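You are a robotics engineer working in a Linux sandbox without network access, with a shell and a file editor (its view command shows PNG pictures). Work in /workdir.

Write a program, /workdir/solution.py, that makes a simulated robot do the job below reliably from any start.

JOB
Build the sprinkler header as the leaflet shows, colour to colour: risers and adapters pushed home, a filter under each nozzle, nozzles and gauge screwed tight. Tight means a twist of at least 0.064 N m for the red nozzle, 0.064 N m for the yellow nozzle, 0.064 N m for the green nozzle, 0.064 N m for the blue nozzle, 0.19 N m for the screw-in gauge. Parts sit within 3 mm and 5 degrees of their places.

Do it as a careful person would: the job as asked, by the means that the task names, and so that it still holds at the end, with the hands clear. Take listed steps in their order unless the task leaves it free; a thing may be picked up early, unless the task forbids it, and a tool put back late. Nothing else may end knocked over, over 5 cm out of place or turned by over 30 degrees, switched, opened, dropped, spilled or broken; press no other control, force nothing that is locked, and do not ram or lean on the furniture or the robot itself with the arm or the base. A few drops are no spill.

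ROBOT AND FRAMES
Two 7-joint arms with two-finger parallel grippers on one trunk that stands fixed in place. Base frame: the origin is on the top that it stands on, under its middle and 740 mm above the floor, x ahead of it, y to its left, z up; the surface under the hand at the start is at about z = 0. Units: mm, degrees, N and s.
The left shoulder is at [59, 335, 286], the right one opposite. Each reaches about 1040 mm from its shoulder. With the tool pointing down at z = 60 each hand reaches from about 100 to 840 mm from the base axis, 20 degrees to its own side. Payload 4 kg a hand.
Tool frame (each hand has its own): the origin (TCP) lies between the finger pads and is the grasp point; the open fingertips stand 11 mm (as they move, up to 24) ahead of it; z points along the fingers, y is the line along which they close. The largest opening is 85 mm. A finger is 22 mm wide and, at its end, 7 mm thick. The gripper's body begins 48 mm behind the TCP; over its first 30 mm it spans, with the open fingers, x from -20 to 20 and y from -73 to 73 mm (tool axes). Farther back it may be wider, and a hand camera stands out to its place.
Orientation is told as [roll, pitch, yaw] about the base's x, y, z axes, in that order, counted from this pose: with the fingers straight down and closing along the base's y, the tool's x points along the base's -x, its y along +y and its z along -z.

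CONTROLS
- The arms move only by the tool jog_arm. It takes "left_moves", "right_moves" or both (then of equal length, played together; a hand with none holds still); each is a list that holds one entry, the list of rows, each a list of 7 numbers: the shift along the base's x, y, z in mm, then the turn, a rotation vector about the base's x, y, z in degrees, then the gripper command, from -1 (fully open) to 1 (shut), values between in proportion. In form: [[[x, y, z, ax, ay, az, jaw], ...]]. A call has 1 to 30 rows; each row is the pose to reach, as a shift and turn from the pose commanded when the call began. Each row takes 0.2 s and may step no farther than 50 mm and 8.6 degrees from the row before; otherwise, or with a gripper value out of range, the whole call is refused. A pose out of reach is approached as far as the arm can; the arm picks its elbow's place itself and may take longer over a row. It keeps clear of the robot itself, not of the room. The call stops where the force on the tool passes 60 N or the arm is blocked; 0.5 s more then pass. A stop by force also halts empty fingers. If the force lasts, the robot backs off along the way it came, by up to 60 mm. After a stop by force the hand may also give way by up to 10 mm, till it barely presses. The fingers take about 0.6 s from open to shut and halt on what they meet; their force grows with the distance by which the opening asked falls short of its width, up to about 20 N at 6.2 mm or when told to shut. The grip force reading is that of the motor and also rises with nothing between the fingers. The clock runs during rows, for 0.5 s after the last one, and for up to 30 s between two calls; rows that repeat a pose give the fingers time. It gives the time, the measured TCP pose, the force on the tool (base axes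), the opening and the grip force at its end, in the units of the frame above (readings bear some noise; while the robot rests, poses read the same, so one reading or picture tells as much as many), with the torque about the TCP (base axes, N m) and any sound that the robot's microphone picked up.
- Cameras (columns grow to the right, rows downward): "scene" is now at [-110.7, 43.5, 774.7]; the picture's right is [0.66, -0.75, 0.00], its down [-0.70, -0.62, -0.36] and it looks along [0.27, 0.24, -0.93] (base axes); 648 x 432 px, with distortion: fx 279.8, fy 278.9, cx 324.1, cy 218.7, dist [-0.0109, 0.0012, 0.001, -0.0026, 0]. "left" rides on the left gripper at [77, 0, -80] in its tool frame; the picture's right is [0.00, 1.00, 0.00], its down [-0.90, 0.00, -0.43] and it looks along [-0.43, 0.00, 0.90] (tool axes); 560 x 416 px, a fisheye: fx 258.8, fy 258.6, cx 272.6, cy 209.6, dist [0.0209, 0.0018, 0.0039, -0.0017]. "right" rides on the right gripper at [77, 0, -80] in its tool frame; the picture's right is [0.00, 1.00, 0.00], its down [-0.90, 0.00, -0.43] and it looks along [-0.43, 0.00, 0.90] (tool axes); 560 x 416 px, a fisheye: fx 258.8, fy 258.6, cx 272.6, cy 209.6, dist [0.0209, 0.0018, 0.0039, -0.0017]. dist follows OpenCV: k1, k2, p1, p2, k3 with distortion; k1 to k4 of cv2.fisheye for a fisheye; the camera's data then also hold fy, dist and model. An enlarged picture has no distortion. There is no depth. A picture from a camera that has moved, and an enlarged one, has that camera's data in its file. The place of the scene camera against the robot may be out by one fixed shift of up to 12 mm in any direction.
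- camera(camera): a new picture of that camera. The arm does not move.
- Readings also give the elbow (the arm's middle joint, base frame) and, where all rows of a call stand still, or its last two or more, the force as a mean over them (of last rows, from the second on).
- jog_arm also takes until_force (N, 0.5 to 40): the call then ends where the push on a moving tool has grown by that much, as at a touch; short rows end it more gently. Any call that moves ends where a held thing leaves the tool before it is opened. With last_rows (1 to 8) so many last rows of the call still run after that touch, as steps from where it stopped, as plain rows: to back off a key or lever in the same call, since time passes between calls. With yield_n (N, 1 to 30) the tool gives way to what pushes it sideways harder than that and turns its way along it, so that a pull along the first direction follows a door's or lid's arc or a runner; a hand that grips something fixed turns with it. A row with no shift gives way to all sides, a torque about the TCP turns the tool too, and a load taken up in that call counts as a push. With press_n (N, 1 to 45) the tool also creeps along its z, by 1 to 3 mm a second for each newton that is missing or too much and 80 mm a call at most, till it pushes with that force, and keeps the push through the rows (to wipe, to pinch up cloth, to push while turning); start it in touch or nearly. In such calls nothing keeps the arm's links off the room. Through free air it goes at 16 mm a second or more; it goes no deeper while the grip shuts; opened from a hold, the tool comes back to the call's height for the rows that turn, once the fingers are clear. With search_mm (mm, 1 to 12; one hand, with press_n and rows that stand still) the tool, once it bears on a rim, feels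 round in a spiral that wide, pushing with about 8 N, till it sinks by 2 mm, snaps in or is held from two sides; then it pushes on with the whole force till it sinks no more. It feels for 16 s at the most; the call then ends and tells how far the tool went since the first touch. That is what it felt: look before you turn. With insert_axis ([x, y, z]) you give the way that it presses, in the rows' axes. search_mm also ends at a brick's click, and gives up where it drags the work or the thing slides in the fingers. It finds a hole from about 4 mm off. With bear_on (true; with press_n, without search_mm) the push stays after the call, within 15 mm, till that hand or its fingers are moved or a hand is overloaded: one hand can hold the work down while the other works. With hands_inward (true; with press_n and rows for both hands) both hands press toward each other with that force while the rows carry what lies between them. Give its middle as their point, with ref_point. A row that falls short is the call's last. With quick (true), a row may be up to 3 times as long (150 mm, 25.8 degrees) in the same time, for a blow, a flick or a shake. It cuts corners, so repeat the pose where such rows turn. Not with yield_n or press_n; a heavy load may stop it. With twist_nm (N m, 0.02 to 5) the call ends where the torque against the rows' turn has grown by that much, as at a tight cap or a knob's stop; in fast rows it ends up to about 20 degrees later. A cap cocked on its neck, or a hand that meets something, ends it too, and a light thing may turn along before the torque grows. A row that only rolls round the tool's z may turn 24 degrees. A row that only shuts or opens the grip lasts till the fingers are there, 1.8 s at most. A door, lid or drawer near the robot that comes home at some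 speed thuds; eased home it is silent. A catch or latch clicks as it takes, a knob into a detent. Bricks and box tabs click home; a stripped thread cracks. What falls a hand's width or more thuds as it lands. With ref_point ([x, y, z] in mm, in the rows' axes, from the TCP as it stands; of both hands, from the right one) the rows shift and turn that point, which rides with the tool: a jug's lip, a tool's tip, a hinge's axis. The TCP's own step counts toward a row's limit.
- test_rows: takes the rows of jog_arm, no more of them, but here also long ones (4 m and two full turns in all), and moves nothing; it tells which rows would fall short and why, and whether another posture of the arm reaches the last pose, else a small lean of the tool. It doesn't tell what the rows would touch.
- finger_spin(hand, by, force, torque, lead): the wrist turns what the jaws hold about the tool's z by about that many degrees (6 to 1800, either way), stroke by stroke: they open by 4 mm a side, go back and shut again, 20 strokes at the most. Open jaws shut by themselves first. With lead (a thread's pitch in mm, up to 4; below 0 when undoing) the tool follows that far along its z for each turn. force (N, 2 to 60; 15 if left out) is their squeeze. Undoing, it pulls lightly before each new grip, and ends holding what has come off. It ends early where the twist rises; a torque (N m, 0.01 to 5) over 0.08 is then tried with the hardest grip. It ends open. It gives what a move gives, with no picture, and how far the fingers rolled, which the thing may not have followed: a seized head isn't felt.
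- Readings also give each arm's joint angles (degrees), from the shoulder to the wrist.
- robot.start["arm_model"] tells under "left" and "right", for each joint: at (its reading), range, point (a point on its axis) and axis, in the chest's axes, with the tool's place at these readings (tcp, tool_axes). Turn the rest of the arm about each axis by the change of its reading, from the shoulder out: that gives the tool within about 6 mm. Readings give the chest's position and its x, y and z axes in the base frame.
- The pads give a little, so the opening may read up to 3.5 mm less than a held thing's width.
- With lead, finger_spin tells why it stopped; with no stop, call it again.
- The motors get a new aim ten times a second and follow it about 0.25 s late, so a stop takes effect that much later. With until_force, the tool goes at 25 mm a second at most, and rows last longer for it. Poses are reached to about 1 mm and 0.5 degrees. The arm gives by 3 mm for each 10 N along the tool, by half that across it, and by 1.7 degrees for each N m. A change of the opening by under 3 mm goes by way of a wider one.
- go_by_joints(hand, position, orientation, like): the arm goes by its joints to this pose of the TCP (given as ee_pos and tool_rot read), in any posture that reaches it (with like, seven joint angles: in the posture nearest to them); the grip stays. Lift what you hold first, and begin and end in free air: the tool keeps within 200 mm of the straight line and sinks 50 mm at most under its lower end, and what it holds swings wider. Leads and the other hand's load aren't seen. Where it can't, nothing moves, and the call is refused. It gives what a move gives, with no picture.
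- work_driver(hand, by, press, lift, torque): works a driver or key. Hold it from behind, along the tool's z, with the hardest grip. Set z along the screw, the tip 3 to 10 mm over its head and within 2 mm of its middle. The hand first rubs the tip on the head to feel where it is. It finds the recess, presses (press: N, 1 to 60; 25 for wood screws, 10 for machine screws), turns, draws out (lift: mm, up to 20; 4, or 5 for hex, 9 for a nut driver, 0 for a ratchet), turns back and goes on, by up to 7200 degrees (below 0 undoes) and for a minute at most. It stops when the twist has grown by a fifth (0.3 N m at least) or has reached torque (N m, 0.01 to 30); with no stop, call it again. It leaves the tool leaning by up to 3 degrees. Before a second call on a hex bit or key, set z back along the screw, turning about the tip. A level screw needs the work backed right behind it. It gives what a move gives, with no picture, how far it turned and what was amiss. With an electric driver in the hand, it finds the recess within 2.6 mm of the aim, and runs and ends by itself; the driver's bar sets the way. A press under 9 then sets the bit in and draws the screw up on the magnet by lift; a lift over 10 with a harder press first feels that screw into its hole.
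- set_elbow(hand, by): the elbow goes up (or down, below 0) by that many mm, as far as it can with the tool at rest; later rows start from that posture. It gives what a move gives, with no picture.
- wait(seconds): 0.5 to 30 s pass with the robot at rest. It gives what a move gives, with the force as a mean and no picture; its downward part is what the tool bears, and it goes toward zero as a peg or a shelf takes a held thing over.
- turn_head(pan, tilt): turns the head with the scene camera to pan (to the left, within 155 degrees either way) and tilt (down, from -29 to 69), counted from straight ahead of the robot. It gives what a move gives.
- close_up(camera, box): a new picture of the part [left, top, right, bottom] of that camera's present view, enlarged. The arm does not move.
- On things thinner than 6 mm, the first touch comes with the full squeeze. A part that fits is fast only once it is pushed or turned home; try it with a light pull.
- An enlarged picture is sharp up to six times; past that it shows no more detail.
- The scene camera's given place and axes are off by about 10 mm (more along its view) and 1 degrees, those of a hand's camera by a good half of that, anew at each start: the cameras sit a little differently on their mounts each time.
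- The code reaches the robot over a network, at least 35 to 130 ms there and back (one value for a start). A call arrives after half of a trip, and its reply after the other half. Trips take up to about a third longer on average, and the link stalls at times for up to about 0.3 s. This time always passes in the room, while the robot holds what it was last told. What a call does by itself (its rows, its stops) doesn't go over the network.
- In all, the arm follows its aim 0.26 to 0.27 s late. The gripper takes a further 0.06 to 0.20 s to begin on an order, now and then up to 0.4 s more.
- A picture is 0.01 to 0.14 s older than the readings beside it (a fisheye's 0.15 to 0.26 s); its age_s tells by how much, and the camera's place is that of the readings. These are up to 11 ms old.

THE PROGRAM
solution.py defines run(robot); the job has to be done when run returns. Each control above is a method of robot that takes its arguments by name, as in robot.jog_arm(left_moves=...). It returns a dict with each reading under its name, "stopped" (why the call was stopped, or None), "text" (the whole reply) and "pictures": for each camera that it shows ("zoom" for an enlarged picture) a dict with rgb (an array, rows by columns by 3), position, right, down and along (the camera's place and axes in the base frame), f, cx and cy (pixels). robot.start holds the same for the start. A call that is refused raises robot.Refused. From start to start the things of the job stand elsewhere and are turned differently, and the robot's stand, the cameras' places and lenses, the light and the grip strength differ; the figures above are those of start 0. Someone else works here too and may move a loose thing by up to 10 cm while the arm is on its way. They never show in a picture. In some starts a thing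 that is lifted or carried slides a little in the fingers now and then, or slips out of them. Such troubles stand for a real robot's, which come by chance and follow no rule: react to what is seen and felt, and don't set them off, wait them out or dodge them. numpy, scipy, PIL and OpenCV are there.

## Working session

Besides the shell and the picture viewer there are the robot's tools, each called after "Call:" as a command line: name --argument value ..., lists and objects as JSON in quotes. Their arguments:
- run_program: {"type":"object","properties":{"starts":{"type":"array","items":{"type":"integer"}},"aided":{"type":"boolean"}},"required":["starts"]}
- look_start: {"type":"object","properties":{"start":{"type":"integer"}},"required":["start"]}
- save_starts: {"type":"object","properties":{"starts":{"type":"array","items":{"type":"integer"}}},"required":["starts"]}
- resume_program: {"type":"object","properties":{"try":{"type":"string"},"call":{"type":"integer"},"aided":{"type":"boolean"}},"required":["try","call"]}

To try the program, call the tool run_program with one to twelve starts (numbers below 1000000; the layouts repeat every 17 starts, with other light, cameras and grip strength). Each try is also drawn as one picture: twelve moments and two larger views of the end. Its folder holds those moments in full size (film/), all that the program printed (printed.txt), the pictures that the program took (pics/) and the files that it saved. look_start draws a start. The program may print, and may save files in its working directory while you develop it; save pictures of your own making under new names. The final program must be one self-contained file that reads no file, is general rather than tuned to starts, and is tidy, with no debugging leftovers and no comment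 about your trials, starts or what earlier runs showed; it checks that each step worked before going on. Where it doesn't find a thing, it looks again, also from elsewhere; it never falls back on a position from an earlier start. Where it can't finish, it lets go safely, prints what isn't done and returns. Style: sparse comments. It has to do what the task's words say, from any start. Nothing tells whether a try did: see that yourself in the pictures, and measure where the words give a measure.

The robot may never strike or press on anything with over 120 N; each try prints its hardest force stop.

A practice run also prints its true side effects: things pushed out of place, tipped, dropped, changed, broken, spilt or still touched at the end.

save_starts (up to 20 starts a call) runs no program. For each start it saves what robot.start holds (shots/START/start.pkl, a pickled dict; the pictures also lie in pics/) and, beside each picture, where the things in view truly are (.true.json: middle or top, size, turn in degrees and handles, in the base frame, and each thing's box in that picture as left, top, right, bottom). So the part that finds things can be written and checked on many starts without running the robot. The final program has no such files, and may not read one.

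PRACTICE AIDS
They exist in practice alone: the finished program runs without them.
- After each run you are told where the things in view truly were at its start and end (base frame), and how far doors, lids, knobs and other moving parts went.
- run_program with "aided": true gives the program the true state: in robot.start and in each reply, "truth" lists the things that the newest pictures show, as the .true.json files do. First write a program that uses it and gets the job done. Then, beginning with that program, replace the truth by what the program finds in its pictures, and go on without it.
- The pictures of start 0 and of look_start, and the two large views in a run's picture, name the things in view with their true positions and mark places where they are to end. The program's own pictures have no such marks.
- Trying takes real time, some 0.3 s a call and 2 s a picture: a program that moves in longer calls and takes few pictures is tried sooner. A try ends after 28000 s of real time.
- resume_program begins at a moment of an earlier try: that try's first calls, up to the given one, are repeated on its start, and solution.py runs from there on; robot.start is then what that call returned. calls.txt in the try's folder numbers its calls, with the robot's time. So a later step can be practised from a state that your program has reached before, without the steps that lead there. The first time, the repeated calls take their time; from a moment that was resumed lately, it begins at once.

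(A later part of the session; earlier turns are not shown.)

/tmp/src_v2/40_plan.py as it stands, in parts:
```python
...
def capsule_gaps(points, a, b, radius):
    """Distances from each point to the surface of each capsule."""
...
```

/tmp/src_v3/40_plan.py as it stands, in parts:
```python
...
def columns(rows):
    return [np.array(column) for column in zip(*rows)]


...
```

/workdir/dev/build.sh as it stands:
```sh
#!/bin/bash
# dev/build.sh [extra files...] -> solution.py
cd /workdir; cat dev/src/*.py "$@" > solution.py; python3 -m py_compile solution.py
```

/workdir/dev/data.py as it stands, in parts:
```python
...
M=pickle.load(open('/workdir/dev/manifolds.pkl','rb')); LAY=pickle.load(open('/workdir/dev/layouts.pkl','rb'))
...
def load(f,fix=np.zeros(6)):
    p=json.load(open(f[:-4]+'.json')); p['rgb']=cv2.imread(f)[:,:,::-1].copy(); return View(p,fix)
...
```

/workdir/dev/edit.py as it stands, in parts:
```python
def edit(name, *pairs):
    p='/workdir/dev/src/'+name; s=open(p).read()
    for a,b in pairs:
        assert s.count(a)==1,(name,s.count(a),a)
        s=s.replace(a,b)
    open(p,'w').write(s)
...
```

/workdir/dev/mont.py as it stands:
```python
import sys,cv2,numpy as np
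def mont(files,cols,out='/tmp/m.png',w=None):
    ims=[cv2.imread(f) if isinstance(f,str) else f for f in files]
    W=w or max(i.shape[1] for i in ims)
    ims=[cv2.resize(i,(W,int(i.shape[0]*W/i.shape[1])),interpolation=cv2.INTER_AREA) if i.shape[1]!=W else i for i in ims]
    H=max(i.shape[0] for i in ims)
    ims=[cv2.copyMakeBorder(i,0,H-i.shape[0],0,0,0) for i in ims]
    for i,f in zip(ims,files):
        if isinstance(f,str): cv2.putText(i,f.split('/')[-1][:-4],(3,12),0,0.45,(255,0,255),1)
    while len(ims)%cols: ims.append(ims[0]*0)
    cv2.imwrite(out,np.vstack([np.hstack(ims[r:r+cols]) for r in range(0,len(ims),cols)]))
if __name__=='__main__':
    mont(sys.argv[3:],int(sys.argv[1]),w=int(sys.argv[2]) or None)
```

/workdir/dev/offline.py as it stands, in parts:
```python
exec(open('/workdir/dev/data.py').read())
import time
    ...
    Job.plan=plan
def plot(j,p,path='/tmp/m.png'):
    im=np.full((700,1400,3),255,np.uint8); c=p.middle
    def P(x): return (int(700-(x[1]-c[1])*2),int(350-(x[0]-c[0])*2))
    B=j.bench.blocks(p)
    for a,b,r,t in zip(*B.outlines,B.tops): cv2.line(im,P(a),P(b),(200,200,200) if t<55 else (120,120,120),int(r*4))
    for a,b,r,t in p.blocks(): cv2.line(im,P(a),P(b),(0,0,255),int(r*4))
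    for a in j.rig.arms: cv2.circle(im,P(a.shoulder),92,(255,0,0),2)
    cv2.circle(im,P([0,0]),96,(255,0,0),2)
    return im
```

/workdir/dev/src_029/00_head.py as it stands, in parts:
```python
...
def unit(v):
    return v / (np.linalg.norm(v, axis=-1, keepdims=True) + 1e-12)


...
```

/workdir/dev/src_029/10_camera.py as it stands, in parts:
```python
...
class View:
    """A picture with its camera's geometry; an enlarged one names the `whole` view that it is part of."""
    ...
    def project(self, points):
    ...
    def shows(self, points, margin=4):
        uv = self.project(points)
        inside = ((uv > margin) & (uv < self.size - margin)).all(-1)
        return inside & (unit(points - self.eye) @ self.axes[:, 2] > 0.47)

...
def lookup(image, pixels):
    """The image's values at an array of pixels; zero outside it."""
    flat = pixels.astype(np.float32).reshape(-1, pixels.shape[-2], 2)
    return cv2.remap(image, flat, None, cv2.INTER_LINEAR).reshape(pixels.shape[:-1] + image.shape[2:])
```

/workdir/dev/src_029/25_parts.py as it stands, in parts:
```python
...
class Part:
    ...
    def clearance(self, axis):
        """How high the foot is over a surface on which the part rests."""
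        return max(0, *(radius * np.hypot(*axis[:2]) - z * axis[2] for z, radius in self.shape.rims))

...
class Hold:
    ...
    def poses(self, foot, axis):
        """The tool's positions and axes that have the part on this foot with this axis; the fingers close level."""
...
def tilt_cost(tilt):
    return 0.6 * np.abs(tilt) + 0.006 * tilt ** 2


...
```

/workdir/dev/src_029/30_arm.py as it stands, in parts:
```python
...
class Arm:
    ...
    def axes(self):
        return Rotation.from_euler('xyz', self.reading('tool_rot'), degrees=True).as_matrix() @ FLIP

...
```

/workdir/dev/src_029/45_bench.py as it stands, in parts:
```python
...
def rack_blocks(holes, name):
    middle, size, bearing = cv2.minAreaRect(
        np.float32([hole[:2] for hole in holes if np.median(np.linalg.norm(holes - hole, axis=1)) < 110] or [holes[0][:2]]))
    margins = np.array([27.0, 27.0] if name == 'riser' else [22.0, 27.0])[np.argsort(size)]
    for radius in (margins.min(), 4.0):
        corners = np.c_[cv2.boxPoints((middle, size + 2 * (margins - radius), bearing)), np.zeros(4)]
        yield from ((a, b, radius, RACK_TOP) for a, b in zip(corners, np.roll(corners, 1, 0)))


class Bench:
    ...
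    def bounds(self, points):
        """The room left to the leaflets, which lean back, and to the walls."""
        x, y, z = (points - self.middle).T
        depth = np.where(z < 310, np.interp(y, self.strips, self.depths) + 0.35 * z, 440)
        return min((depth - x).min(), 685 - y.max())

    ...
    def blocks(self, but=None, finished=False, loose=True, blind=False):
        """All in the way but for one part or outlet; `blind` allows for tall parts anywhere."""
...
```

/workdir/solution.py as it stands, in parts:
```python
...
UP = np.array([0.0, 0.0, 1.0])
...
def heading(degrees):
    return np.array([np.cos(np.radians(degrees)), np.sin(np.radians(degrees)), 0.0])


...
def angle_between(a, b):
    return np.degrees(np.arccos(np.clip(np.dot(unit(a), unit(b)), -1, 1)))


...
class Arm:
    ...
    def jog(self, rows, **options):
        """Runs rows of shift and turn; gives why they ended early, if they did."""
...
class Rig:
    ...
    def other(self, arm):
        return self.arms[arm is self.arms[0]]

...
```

```bash
cd /workdir; cat dev/src/20_vision.py
```

```text
# ---------------------------------------------------------------- finding things

def circle_points(z, radius, sense=1):
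    a = sense * np.linspace(0, 2 * np.pi, int(radius * 3) + 14, endpoint=False)
    step = sense * 2 * np.pi * radius / len(a)
    return np.c_[radius * np.cos(a), radius * np.sin(a), z + 0 * a], step * np.c_[-np.sin(a), np.cos(a), 0 * a]


@dataclass(frozen=True)
class Shape:
    """Stacked cylinders (from, to, radius, paint), circles (height, radius, 1 if lighter inside else -1),
    and the paint and level of the ground round it."""
    bands: tuple
    circles: tuple = ()
    ground: tuple = ()

    @property
    def length(self):
        return self.bands[-1][1]

    @property
    def radius(self):
        return max(band[2] for band in self.bands)

    @property
    def rims(self):
        return {(z, radius) for low, high, radius, _ in self.bands for z in (low, high)}

    def above(self, height):
        bands = tuple((max(low, height), high, *rest) for low, high, *rest in self.bands if high > height)
        return replace(self, bands=bands)

    def surroundings(self, foot, axis):
        ends = np.array([at_height(foot + z * axis, self.ground[1]) for z in (0, self.length)])
        middles = np.linspace(*ends, int(np.linalg.norm(ends[1] - ends[0]) / 15) + 1)
        points = (middles[:, None] + circle_points(0, self.radius + 5)[0][::2]).reshape(-1, 3)
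        return points[capsule_gaps(points, ends[:1], ends[1:], self.radius + 4.5)[:, 0] > 0]

    def hidden(self, points, eye):
        """Whether the shape itself hides points from the eye, all in its own frame."""
        d = eye - points
        d[:, 2] += 1e-6
        nearest = -(points[:, :2] * d[:, :2]).sum(1) / ((d[:, :2] ** 2).sum(1) + 1e-9)
        hidden = np.zeros(len(points), bool)
        for low, high, radius, _ in self.bands:
            enter, leave = np.sort((np.array([[low + 0.1], [high - 0.1]]) - points[:, 2]) / d[:, 2], 0)
            t = np.clip(nearest, np.maximum(enter, 0), leave)
            hidden |= (leave > 0) & (np.linalg.norm(points[:, :2] + t[:, None] * d[:, :2], axis=1) < radius - 0.1)
        return hidden

    def contours(self, eye):
        """Visible points on the outline and short steps along it."""
        points, steps = map(list, zip(*(circle_points(*rim) for rim in self.rims)))
        for (low, high, radius, _), side in itertools.product(self.bands, (-1, 1)):
            if np.hypot(*eye[:2]) > radius:
                a = np.arctan2(eye[1], eye[0]) + side * np.arccos(radius / np.hypot(*eye[:2]))
                z = np.arange(low + 1, high, 2)
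                points.append(np.c_[radius * np.cos(a) + 0 * z, radius * np.sin(a) + 0 * z, z])
                steps.append(np.tile(2 * UP, (len(z), 1)))
        points, steps = np.vstack(points), np.vstack(steps)
        seen = ~self.hidden(points, eye)
        return points[seen], steps[seen]

    def patches(self, eye):
        """For each paint, visible points on the surface and the area that each shows to the eye."""
        found = {}
        for low, high, radius, paint in self.bands:
            a, f = (x.ravel() for x in np.meshgrid(np.radians(np.arange(0, 360, 24)), (0.2, 0.5, 0.8)))
            out = np.c_[np.cos(a), np.sin(a), 0 * a]
            disc = out * radius * np.sqrt(f)[:, None]
            points = np.vstack([out * radius + np.outer(low + f * (high - low), UP), disc + low * UP, disc + high * UP])
            normals = np.vstack([out * 2 * (high - low), 0 * out - radius * UP, 0 * out + radius * UP])
            area = (normals * unit(eye - points)).sum(1) * np.pi * radius / len(a)
            seen = (area > 0) & ~self.hidden(points, eye)
            if paint and seen.any():
                found.setdefault(paint, []).append(np.c_[points[seen], area[seen]])
        return {paint: np.vstack(rows) for paint, rows in found.items()}


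@dataclass
class Match:
    foot: np.ndarray
    axis: np.ndarray
    edge: float
    paint: float
    ring: float

    @property
    def score(self):
        return self.paint * (self.edge + max(self.ring, self.edge))


def frame_along(axis):
    side = unit(np.cross(axis, [0.0, 1.0, 0.0] if abs(axis[1]) < 0.8 else [1.0, 0.0, 0.0]))
    return np.array([side, np.cross(axis, side), axis]).T


def compare(view, shape, foot, axis, shifts, grain):
    """How well outline, paints and circles agree with the picture, for each shift of their image in pixels."""
    frame = frame_along(axis)
    eye = (view.eye - foot) @ frame
    scores = np.outer([0.0, 1.0, 0.0], np.ones(len(shifts)))
    directions, slopes = view.edges(foot, grain)

    def trace(points, steps):
        pixels = view.project(foot + points @ frame.T)
        du, dv = (view.project(foot + (points + 0.01 * steps) @ frame.T) - pixels).T
        return pixels + shifts[:, None], du, dv, np.hypot(du, dv) + 1e-9

    pixels, du, dv, length = trace(*shape.contours(eye))
    weights = np.c_[dv * dv - du * du, -2 * du * dv] / length[:, None] / length.sum()
    scores[0] = np.einsum('knc,nc->k', lookup(directions, pixels), weights)
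    patches = shape.patches(eye)
    if shape.ground:
        points = (shape.surroundings(foot, axis) - foot) @ frame
        points = points[~shape.hidden(points, eye)]
        if len(points):
            patches[shape.ground[0]] = np.c_[points, np.full(len(points), 8.0)]
    total = sum(np.sqrt(rows[:, 3].sum()) for rows in patches.values())
    for name, rows in patches.items():
        pixels = view.project(foot + rows[:, :3] @ frame.T) + shifts[:, None]
        area = rows[:, 3].sum()
        scores[1] *= (0.03 + lookup(view.paints[name], pixels) @ rows[:, 3] / area) ** (np.sqrt(area) / total)
    for circle in shape.circles if eye[2] > shape.length else ():
        pixels, du, dv, length = trace(*circle_points(*circle))
        weights = np.c_[dv, -du] / length.sum() / len(shape.circles)
        scores[2] += np.einsum('knc,nc->k', lookup(slopes, pixels), weights)
    return scores


def square_grid(reach, step):
    line = np.arange(-np.ceil(reach / step), np.ceil(reach / step) + 1) * step
    return np.stack(np.meshgrid(line, line), -1).reshape(-1, 2)


def match(view, shape, foot, reach, axis=UP, normal=UP, pinched=None, rough=False):
    """The shape's best place within reach of a guess, in the plane through the guess with this normal.

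    Between the fingers it can hardly move in the direction in which it is `pinched`.
    """
    scale = view.pixels_per_mm(foot)
    coarse = max(1.0, reach * scale / (8 if rough else 40), scale / 4)
    stages = ((reach * scale, coarse, (0.5, 1, 1)), (2.5 * coarse, coarse / 2.5, (0.5, 0.3, 1)),
              (coarse / 2.5, 0.2, (0.3, 0, 1)))
    for span, step, weights in stages[:1] if rough else stages:
        shifts = square_grid(span, step)
        top = foot + axis * (shape.length if axis[2] > 0.7 else shape.length / 2)
        rays = view.ray(view.project(top) + shifts)
        moves = view.eye + rays * ((top - view.eye) @ normal / (rays @ normal))[:, None] - top
        if pinched is not None:
            near = np.abs(moves @ pinched) < 0.7
            shifts, moves = shifts[near], moves[near]
        scores = compare(view, shape, foot, axis, shifts, 0.8 if rough else 0.25)
        best = np.argmax(weights @ scores)
        foot = foot + moves[best]
    return Match(foot, axis, *scores[:, best])


def ranked(matches):
    return sorted(matches, key=lambda found: -found.score)


def triangulate(views, shape, foot, axis, reach, rough=False):
    """The place near a guess on which the matches in several views agree."""
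    found = [match(view, shape, foot, reach, axis, unit(view.eye - foot), rough=rough) for view in views]
    rays = [unit(each.foot - view.eye) for each, view in zip(found, views)]
    across = [np.eye(3) - np.outer(ray, ray) for ray in rays]
    foot = np.linalg.solve(sum(across), sum(plane @ view.eye for plane, view in zip(across, views)))
    miss = max(np.linalg.norm(plane @ (foot - view.eye)) for plane, view in zip(across, views))
    edge, paint, ring = np.mean([(each.edge, each.paint, each.ring) for each in found], 0)
    return Match(foot, axis, edge, paint / (1 + (miss / 3) ** 2), ring)


OUTLET_TOP, PITCH = 65.0, 70.0
SOCKET = Shape(((OUTLET_TOP - 0.3, OUTLET_TOP, 14.1, None),),
               ((OUTLET_TOP, 14.1, 1), (OUTLET_TOP, 12.0, -1), (OUTLET_TOP - 1.2, 10.7, -1)))
PORT = Shape(((OUTLET_TOP - 6.5, OUTLET_TOP, 11.4, 'brass'),), ((OUTLET_TOP, 11.4, 1), (OUTLET_TOP, 8.2, -1)))
# paint, weight, height, places along and across the manifold; it is measured from its middle towards the brass end
MANIFOLD_MARKS = (
    ('white', 1.0, 42, [(s, t) for s in range(-190, 181, 12) if abs(abs(s) - 105) > 14 for t in (-9, 9)]),
    ('black', 0.6, 45, [(s, t) for s in (-105, 105) for t in (-8, 0, 8)]),
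    ('brass', 0.6, 40, [(s, t) for s in (195, 203, 211) for t in (-5, 5)]),
    ('bench', 1.0, 28, [(s, t) for s in range(-190, 200, 20) for t in (-30, 30)] + [(-215, 0)]))


def find_manifold(view, around, reach, bearings):
    """(score, middle, bearing of the brass end) where the manifold's paints fit best."""
    cell, border = 4.0, 60
    nx, ny = (int(r / cell) for r in reach)
    x, y = np.meshgrid(*(around[i] + cell * np.arange(-n - border, n + border) for i, n in enumerate((nx, ny))),
                       indexing='ij')
    maps = [lookup(view.paints[paint], view.project(np.dstack([x, y, z + 0 * x])))
            for paint, _, z, _ in MANIFOLD_MARKS]
    found = []
    for bearing in bearings:
        score = 0
        for layer, (_, weight, _, places) in zip(maps, MANIFOLD_MARKS):
            offsets = np.array(places) @ np.array([heading(bearing), heading(bearing + 90)])[:, :2]
            for i, j in np.rint(offsets / cell).astype(int) + border:
                score = score + layer[i:i + 2 * nx, j:j + 2 * ny] * (weight / len(places))
        i, j = np.add(np.unravel_index(score.argmax(), score.shape), border)
        found.append((score.max(), np.array([x[i, j], y[i, j], 0.0]), bearing))
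    return max(found, key=lambda item: item[0])


def outlets(middle, bearing):
    """Where the gauge's port and the four sockets stand on the bench, from the brass end on."""
    return middle + np.outer(np.arange(2, -3, -1) * PITCH, heading(bearing))


def calibrate(close_ups, middle, bearing):
    """A camera's mounting error and the manifold's middle and bearing, from (view, outlet, guess); None if unsure."""
    spread = np.array([3, 3, 7, 0.4, 0.4, 0.4, 50, 50, 10])
    x = start = np.r_[np.zeros(6), middle[:2], bearing]
    views, numbers, guesses = map(list, zip(*close_ups))

    def places(x):
        for view in views:
            view.correct(x[:6])
        return outlets(at_height(x[6:8], 0), x[8])[numbers]

    def errors(x):
        misses = [view.on_plane(pixel, OUTLET_TOP) - place for view, pixel, place in zip(views, pixels, places(x))]
        return np.r_[np.array(misses)[:, :2].ravel(), 0.4 * (x - start) / spread]

    places(x)
    for reach in (14, 4, 1):
        found = [match(view, SOCKET, guess, reach) for view, guess in zip(views, guesses)]
        pixels = [view.project(socket.foot + OUTLET_TOP * UP) for view, socket in zip(views, found)]
        x = least_squares(errors, x, loss='soft_l1', f_scale=0.5).x
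        guesses = places(x)
    agree = [socket.ring > 0.4 and np.linalg.norm(socket.foot - guess) < 1 for socket, guess in zip(found, guesses)]
    if sum(agree) >= max(10, 0.6 * len(agree)):
        return x[:6], at_height(x[6:8], 0), x[8]
```

```bash
cd /workdir; ls runs/029_start26/film | head -20; ls runs/029_start26/pics | wc -l; ls runs/029_start26/pics | head -8; cat > /tmp/leaf.py <<'E'
exec(open('/workdir/dev/data.py').read())
import glob
runs={int(r.split('start')[1])%17:r for r in glob.glob('/workdir/runs/028_start0')+glob.glob('/workdir/runs/025_start*')+glob.glob('/workdir/runs/029_start*')}
tiles=[]
for n in range(17):
    m=np.array([250. if M[n][0]<272 else 300.,M[n][1],0]); best=None
    y,z=np.meshgrid(np.linspace(240,-240,320),np.linspace(290,0,190)); P=np.dstack([m[0]+165+0.35*z,m[1]+y,z])
    for f in sorted(glob.glob(runs[n]+'/pics/*.json'))[:400]:
        p=json.load(open(f))
        if p.get('model')!='fisheye': continue
        p['rgb']=np.zeros((416,560,3),np.uint8); v=View(p); s=v.shows(P[::20,::20],15).mean()*2-np.linalg.norm(v.eye-P[95,160])/1000+0.8*unit(P[95,160]-v.eye)@v.axes[:,2]+0.6*unit(v.eye-P[95,160])@unit(np.array([-1,0,.35]))
        if not best or s>best[0]: best=s,f
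    v=load(best[1][:-5]+'.png'); im=lookup(v.rgb,v.project(P))[:,:,::-1].copy(); cv2.putText(im,str(n),(4,20),0,.7,(255,0,255),2); tiles.append(im)
tiles+=[0*tiles[0]]*3
cv2.imwrite('/tmp/m.png',np.vstack([np.hstack(tiles[i:i+4]) for i in range(0,20,4)]))
E
OMP_NUM_THREADS=1 python3 /tmp/leaf.py
```

```text
00_0s.png
01_47s.png
02_87s.png
03_148s.png
04_250s.png
05_444s.png
06_687s.png
07_941s.png
08_1224s.png
09_1485s.png
10_1771s.png
11_1974s.png
386
000_left.json
000_left.png
000_right.json
000_right.png
000_scene.json
000_scene.png
001_left.json
001_left.png
```

View /tmp/m.png

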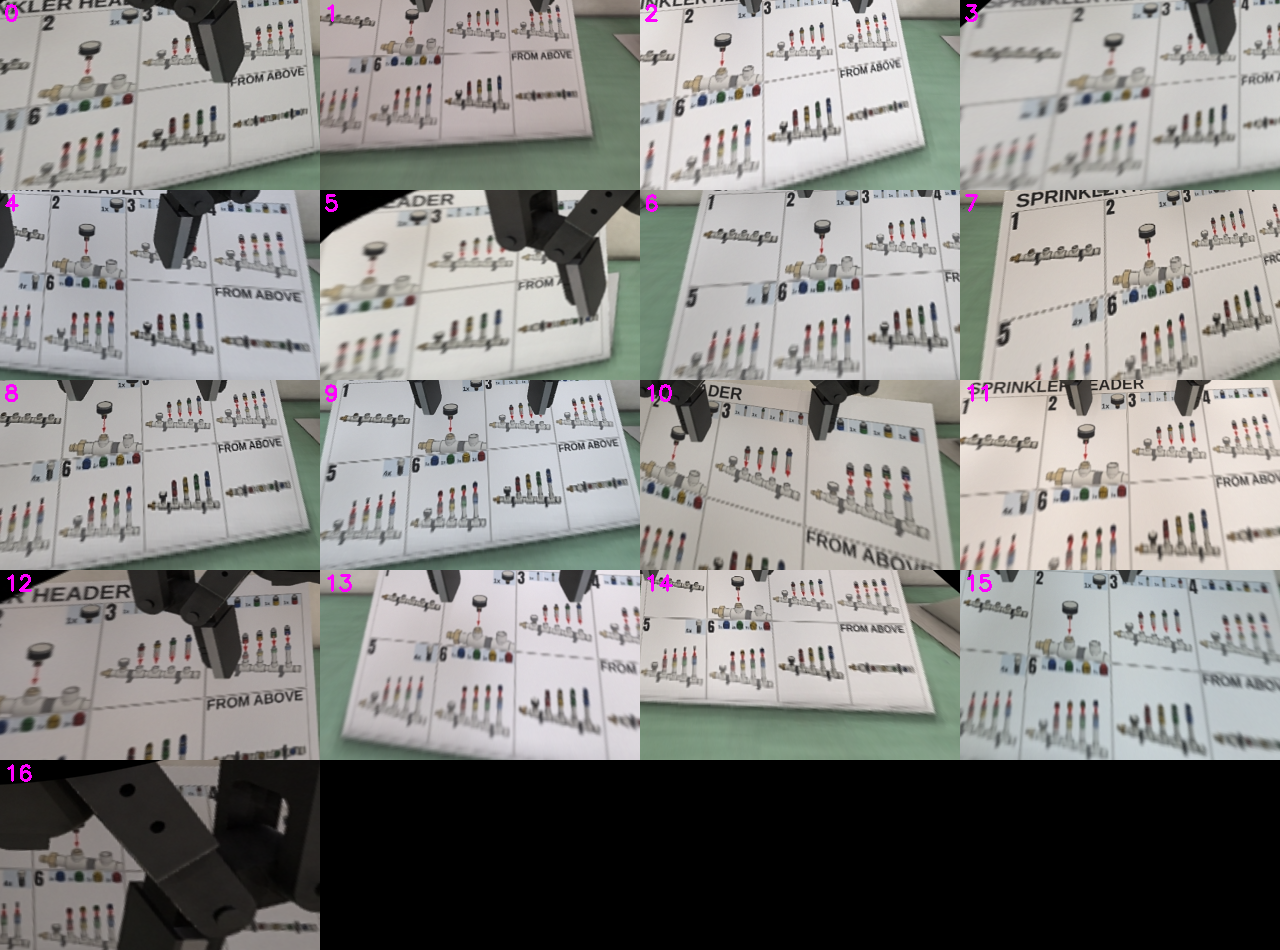

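```bash
cd /workdir; dev/build.sh; python3 -m pyflakes solution.py 2>&1 | head; python3 - <<'E'
import ast,re,collections
src=open('/workdir/solution.py').read(); t=ast.parse(src)
words=collections.Counter(re.findall(r'[A-Za-z_]\w*',src))
names=set()
for n in ast.walk(t):
    if isinstance(n,(ast.FunctionDef,ast.ClassDef)): names.add(n.name)
    if isinstance(n,ast.Name) and isinstance(n.ctx,ast.Store): names.add(n.id)
    if isinstance(n,ast.Attribute) and isinstance(n.ctx,ast.Store): names.add(n.attr)
    if isinstance(n,ast.alias): names.add(n.asname or n.name)
    if isinstance(n,ast.arg): names.add(n.arg)
print('once:',[n for n in names if words[n]<2])
for f in ast.walk(t):
    if isinstance(f,ast.FunctionDef):
        st={n.id for n in ast.walk(f) if isinstance(n,ast.Name) and isinstance(n.ctx,ast.Store)}|{a.arg for a in f.args.args}
        ld={n.id for n in ast.walk(f) if isinstance(n,ast.Name) and isinstance(n.ctx,ast.Load)}
        u=st-ld-{'_','self'}
        if u: print(f.name,u)
L=src.split('\n'); print(len(L),'lines; >120:',[(i+1,len(l)) for i,l in enumerate(L) if len(l)>120])
print([ (i+1,l.strip()) for i,l in enumerate(L) if '#' in l and '-----' not in l])
E
```

```text
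python3.13: No module named pyflakes
once: ['__post_init__', '__str__']
1999 lines; >120: [(163, 121), (425, 125), (564, 126), (1068, 121), (1080, 121), (1189, 123), (1213, 124), (1275, 129), (1282, 124), (1287, 124), (1289, 123), (1316, 124), (1341, 121), (1466, 128), (1555, 121), (1636, 123), (1660, 121), (1674, 123), (1754, 124)]
[(67, '# hue, its spread, range of saturation, range of value'), (359, '# paint, weight, height, places along and across the manifold; it is measured from its middle towards the brass end'), (430, 'width: float  # between the fingers'), (431, 'reach: float  # of the fingertips below its top'), (432, 'overlap: float  # of its foot with what it is fitted to'), (433, 'sure: float  # the least score of a true sighting'), (434, 'push: float  # with which it is pressed home'), (435, 'tilts: tuple  # at which it can rest'), (436, 'racked: float = 0.0  # height of its foot in a rack'), (437, 'thread: float = 0.0  # how much of the overlap is screwed'), (480, 'seen_from: float = np.inf  # how far off the camera was that gave its place'), (489, '# how far from the foot its first paint is'), (1196, '# what is kept free for the job to the right: from where it begins, seen from the manifold; half width and height'), (1368, '# along the manifold, yaw against it, distance'), (1372, 'EASY = 90.0  # the cost of a plan that is not worth bettering'), (1373, 'CLEAR = 0.9  # the score of a match that needs no second look')]
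```

```bash
cd /workdir; awk 'length>120{print FILENAME":"FNR": "$0}' dev/src/*.py
```

```text
dev/src/10_camera.py:100:         bench = pixels[(green > 1.07 * red) & (green > 1.02 * blue) & (green < 1.9 * red) & (green > 60) & (green < 235)]
dev/src/25_parts.py:8: DIRECTIONS = np.array([at_height(np.sqrt(1 - z * z) * heading(137.5 * i), z) for i, z in enumerate(np.linspace(-1, 1, 130))])
dev/src/25_parts.py:147:             heights = [ground + self.clearance(axes[0])] + [self.kind.racked] * bool(ground and self.kind.racked and not tilt)
dev/src/40_plan.py:50:         return min(capsule_gaps(position + points[::3] @ axes.T, *columns([*self.robot, self.shoulder, *own[:2]])).min(),
dev/src/40_plan.py:62:     def best_pose(self, poses, points, extra=0.0, least=0.5, enough=12.0, floor=1.0, since=None, rise=0.0, limit=np.inf):
dev/src/40_plan.py:171:             poses.append((0.4 * abs(tilt - 5) + 0.2 * farther + 40 * hidden + 5 * alike, eye - axes @ arm.camera_at, axes))
dev/src/45_bench.py:22:         np.float32([hole[:2] for hole in holes if np.median(np.linalg.norm(holes - hole, axis=1)) < 110] or [holes[0][:2]]))
dev/src/45_bench.py:84:             blocks += self.racks + [block for part in self.loose if part is not but and not part.lost for block in part.blocks()]
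dev/src/45_bench.py:91:         others = [other for other in sum(self.stacks, self.loose) if not other.lost and part.colour in (None, other.colour)]
dev/src/45_bench.py:96:         """Places to put the part on: first those near it that have this much room and are handy to one of the shoulders."""
dev/src/45_bench.py:98:         spots = self.middle + [[x, y, 0] for x in range(-230, 201, 20) for y in range(-340, 601, 20) if x < -80 or y > 300]
dev/src/45_bench.py:125:         return point[0] > self.middle[0] - 345 and -620 < point[1] - self.middle[1] < 710 and self.bounds(point[None]) > -25
dev/src/45_bench.py:150:                 known = [other for other in self.loose if not other.lost and (other is part or apart(other.middle) < 18)]
dev/src/50_job.py:101:             wide = [self.look(arm, bench.middle + arm.mirror * point, 330, blocks) for point in ([-50, 300, 30], [-80, 70, 30])]
dev/src/50_job.py:190:         round_part, round_foot = self.bench.blocks(part, finished), self.bench.blocks(part if outlet is None else outlet)
dev/src/50_job.py:271:         """How far a fallen part is free to go this way, but no farther than it takes to grip it; and whether that does."""
dev/src/50_job.py:295:                     options.append((cost + strain + tilt_cost(angle_between(axes[:, 2], -UP)) / 2 + 60 * distance / gain,
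dev/src/50_job.py:309:             arm.jog([np.r_[drag, 0, 0, 0] * min(p, 1) for p in np.arange(0, 1.2, 0.05)], press_n=3, insert_axis=[0, 0, -1])
dev/src/50_job.py:389:         """Lowers the held part through an opening, which it meets `entry` over the position, till at most `short` of it."""
```

```bash
cd /workdir; cat > /tmp/e1.py <<'E'
exec(open('/workdir/dev/edit.py').read())
edit('10_camera.py',('(green < 1.9 * red) & (green > 60)','(green < 1.9 * red)\n                       & (green > 60)'))
edit('25_parts.py',('heading(137.5 * i), z) for i, z','heading(137.5 * i), z)\n                       for i, z'),
('''            heights = [ground + self.clearance(axes[0])] + [self.kind.racked] * bool(ground and self.kind.racked and not tilt)
''','''            heights = [ground + self.clearance(axes[0])]
            if ground and self.kind.racked and not tilt:
                heights.append(self.kind.racked)
'''))
edit('40_plan.py',('''        return min(capsule_gaps(position + points[::3] @ axes.T, *columns([*self.robot, self.shoulder, *own[:2]])).min(),
''','''        hand = position + points[::3] @ axes.T
        return min(capsule_gaps(hand, *columns([*self.robot, self.shoulder, *own[:2]])).min(),
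'''),('floor=1.0, since=None, rise=0.0, limit=np.inf):','floor=1.0, since=None, rise=0.0,\n                  limit=np.inf):'),
('''            poses.append((0.4 * abs(tilt - 5) + 0.2 * farther + 40 * hidden + 5 * alike, eye - axes @ arm.camera_at, axes))
''','''            cost = 0.4 * abs(tilt - 5) + 0.2 * farther + 40 * hidden + 5 * alike
            poses.append((cost, eye - axes @ arm.camera_at, axes))
'''))
edit('45_bench.py',('''    middle, size, bearing = cv2.minAreaRect(
        np.float32([hole[:2] for hole in holes if np.median(np.linalg.norm(holes - hole, axis=1)) < 110] or [holes[0][:2]]))
''','''    together = [hole for hole in holes if np.median(np.linalg.norm(holes - hole, axis=1)) < 110] or holes[:1]
    middle, size, bearing = cv2.minAreaRect(np.float32([hole[:2] for hole in together]))
'''),('if part is not but and not part.lost for block','if part is not but and not part.lost\n                                    for block'),
('sum(self.stacks, self.loose) if not other.lost','sum(self.stacks, self.loose)\n                  if not other.lost'),
('first those near it that have this much room and are handy to one of the shoulders.','first those near it with this much room and in easy reach from the shoulders.'),
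('range(-340, 601, 20) if x < -80','range(-340, 601, 20)\n                               if x < -80'),
('''        return point[0] > self.middle[0] - 345 and -620 < point[1] - self.middle[1] < 710 and self.bounds(point[None]) > -25
''','''        x, y, _ = point - self.middle
        return x > -345 and -620 < y < 710 and self.bounds(point[None]) > -25
'''),('known = [other for other in self.loose if not','known = [other for other in self.loose\n                         if not'))
edit('50_job.py',('330, blocks) for point in','330, blocks)\n                    for point in'),
('''        round_part, round_foot = self.bench.blocks(part, finished), self.bench.blocks(part if outlet is None else outlet)
''','''        round_part = self.bench.blocks(part, finished)
        round_foot = self.bench.blocks(part if outlet is None else outlet)
'''),('is free to go this way, but no farther than it takes to grip it; and whether that does.','can go this way, at most till it can be gripped; and whether it then can.'),
('''                    options.append((cost + strain + tilt_cost(angle_between(axes[:, 2], -UP)) / 2 + 60 * distance / gain,
                                    arm, position, axes, length * way, rate < 1))
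''','''                    strain += tilt_cost(angle_between(axes[:, 2], -UP)) / 2 + 60 * distance / gain
                    options.append((cost + strain, arm, position, axes, length * way, rate < 1))
'''),('''            arm.jog([np.r_[drag, 0, 0, 0] * min(p, 1) for p in np.arange(0, 1.2, 0.05)], press_n=3, insert_axis=[0, 0, -1])
''','''            rows = [np.r_[drag, 0, 0, 0] * min(share, 1) for share in np.arange(0, 1.2, 0.05)]
            arm.jog(rows, press_n=3, insert_axis=[0, 0, -1])
'''),('Lowers the held part through an opening, which it meets `entry` over the position, till at most `short` of it.','Lowers the held part to at most `short` of the position, through an opening `entry` higher up.'))
E
python3 /tmp/e1.py; awk 'length>120{print FILENAME":"FNR": "$0}' dev/src/*.py; dev/build.sh; OMP_NUM_THREADS=1 timeout 300 python3 dev/plantest.py 9 2>&1 | tail -3 | cut -c1-400; grep -c "dev\|log.txt\|open(" solution.py; grep -n "dev\|open(" solution.py | head
```

```text
9 [ya r>S[-90 -40] ] [rn l>S[-110 -200] ] g:r rr:l-20(94) yr:l gr:l-4 br:l-10 ra:r ya:r ga:r-10(73) ba:r f:l f:l f:l f:l rn:l yn:r gn:l bn:l 22
0
```

```bash
cd /workdir; ls; wc -l solution.py; ls runs | tail -20; head -40 solution.py
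```

```text
__pycache__
dev
pics
runs
shots
solution.py
start0
2013 solution.py
025_start24
025_start25
026_start18
027_start18
028_start0
028_start10
028_start12
028_start15
028_start16
028_start2
028_start4
028_start5
029_start26
029_start27
029_start28
029_start29
029_start30
029_start32
029_start33
029_start48
"""Builds the sprinkler header: gauge, risers, adapters, filters, nozzles.

Lengths are in mm, angles in degrees, forces in N, all in the base frame unless named otherwise.
"""
import itertools
from contextlib import suppress
from dataclasses import dataclass, field, replace
from functools import cached_property, lru_cache

import cv2
import numpy as np
from scipy.optimize import least_squares
from scipy.spatial.distance import cdist
from scipy.spatial.transform import Rotation

UP = np.array([0.0, 0.0, 1.0])


class Trouble(Exception):
    """A step did not go as planned."""


class NoWay(Trouble):
    """An arm has no way to a pose."""


def unit(v):
    return v / (np.linalg.norm(v, axis=-1, keepdims=True) + 1e-12)


def heading(degrees):
    return np.array([np.cos(np.radians(degrees)), np.sin(np.radians(degrees)), 0.0])


def at_height(point, z):
    return np.array([point[0], point[1], z], float)


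def turn(rotvec):
    return Rotation.from_rotvec(rotvec, degrees=True).as_matrix()
```

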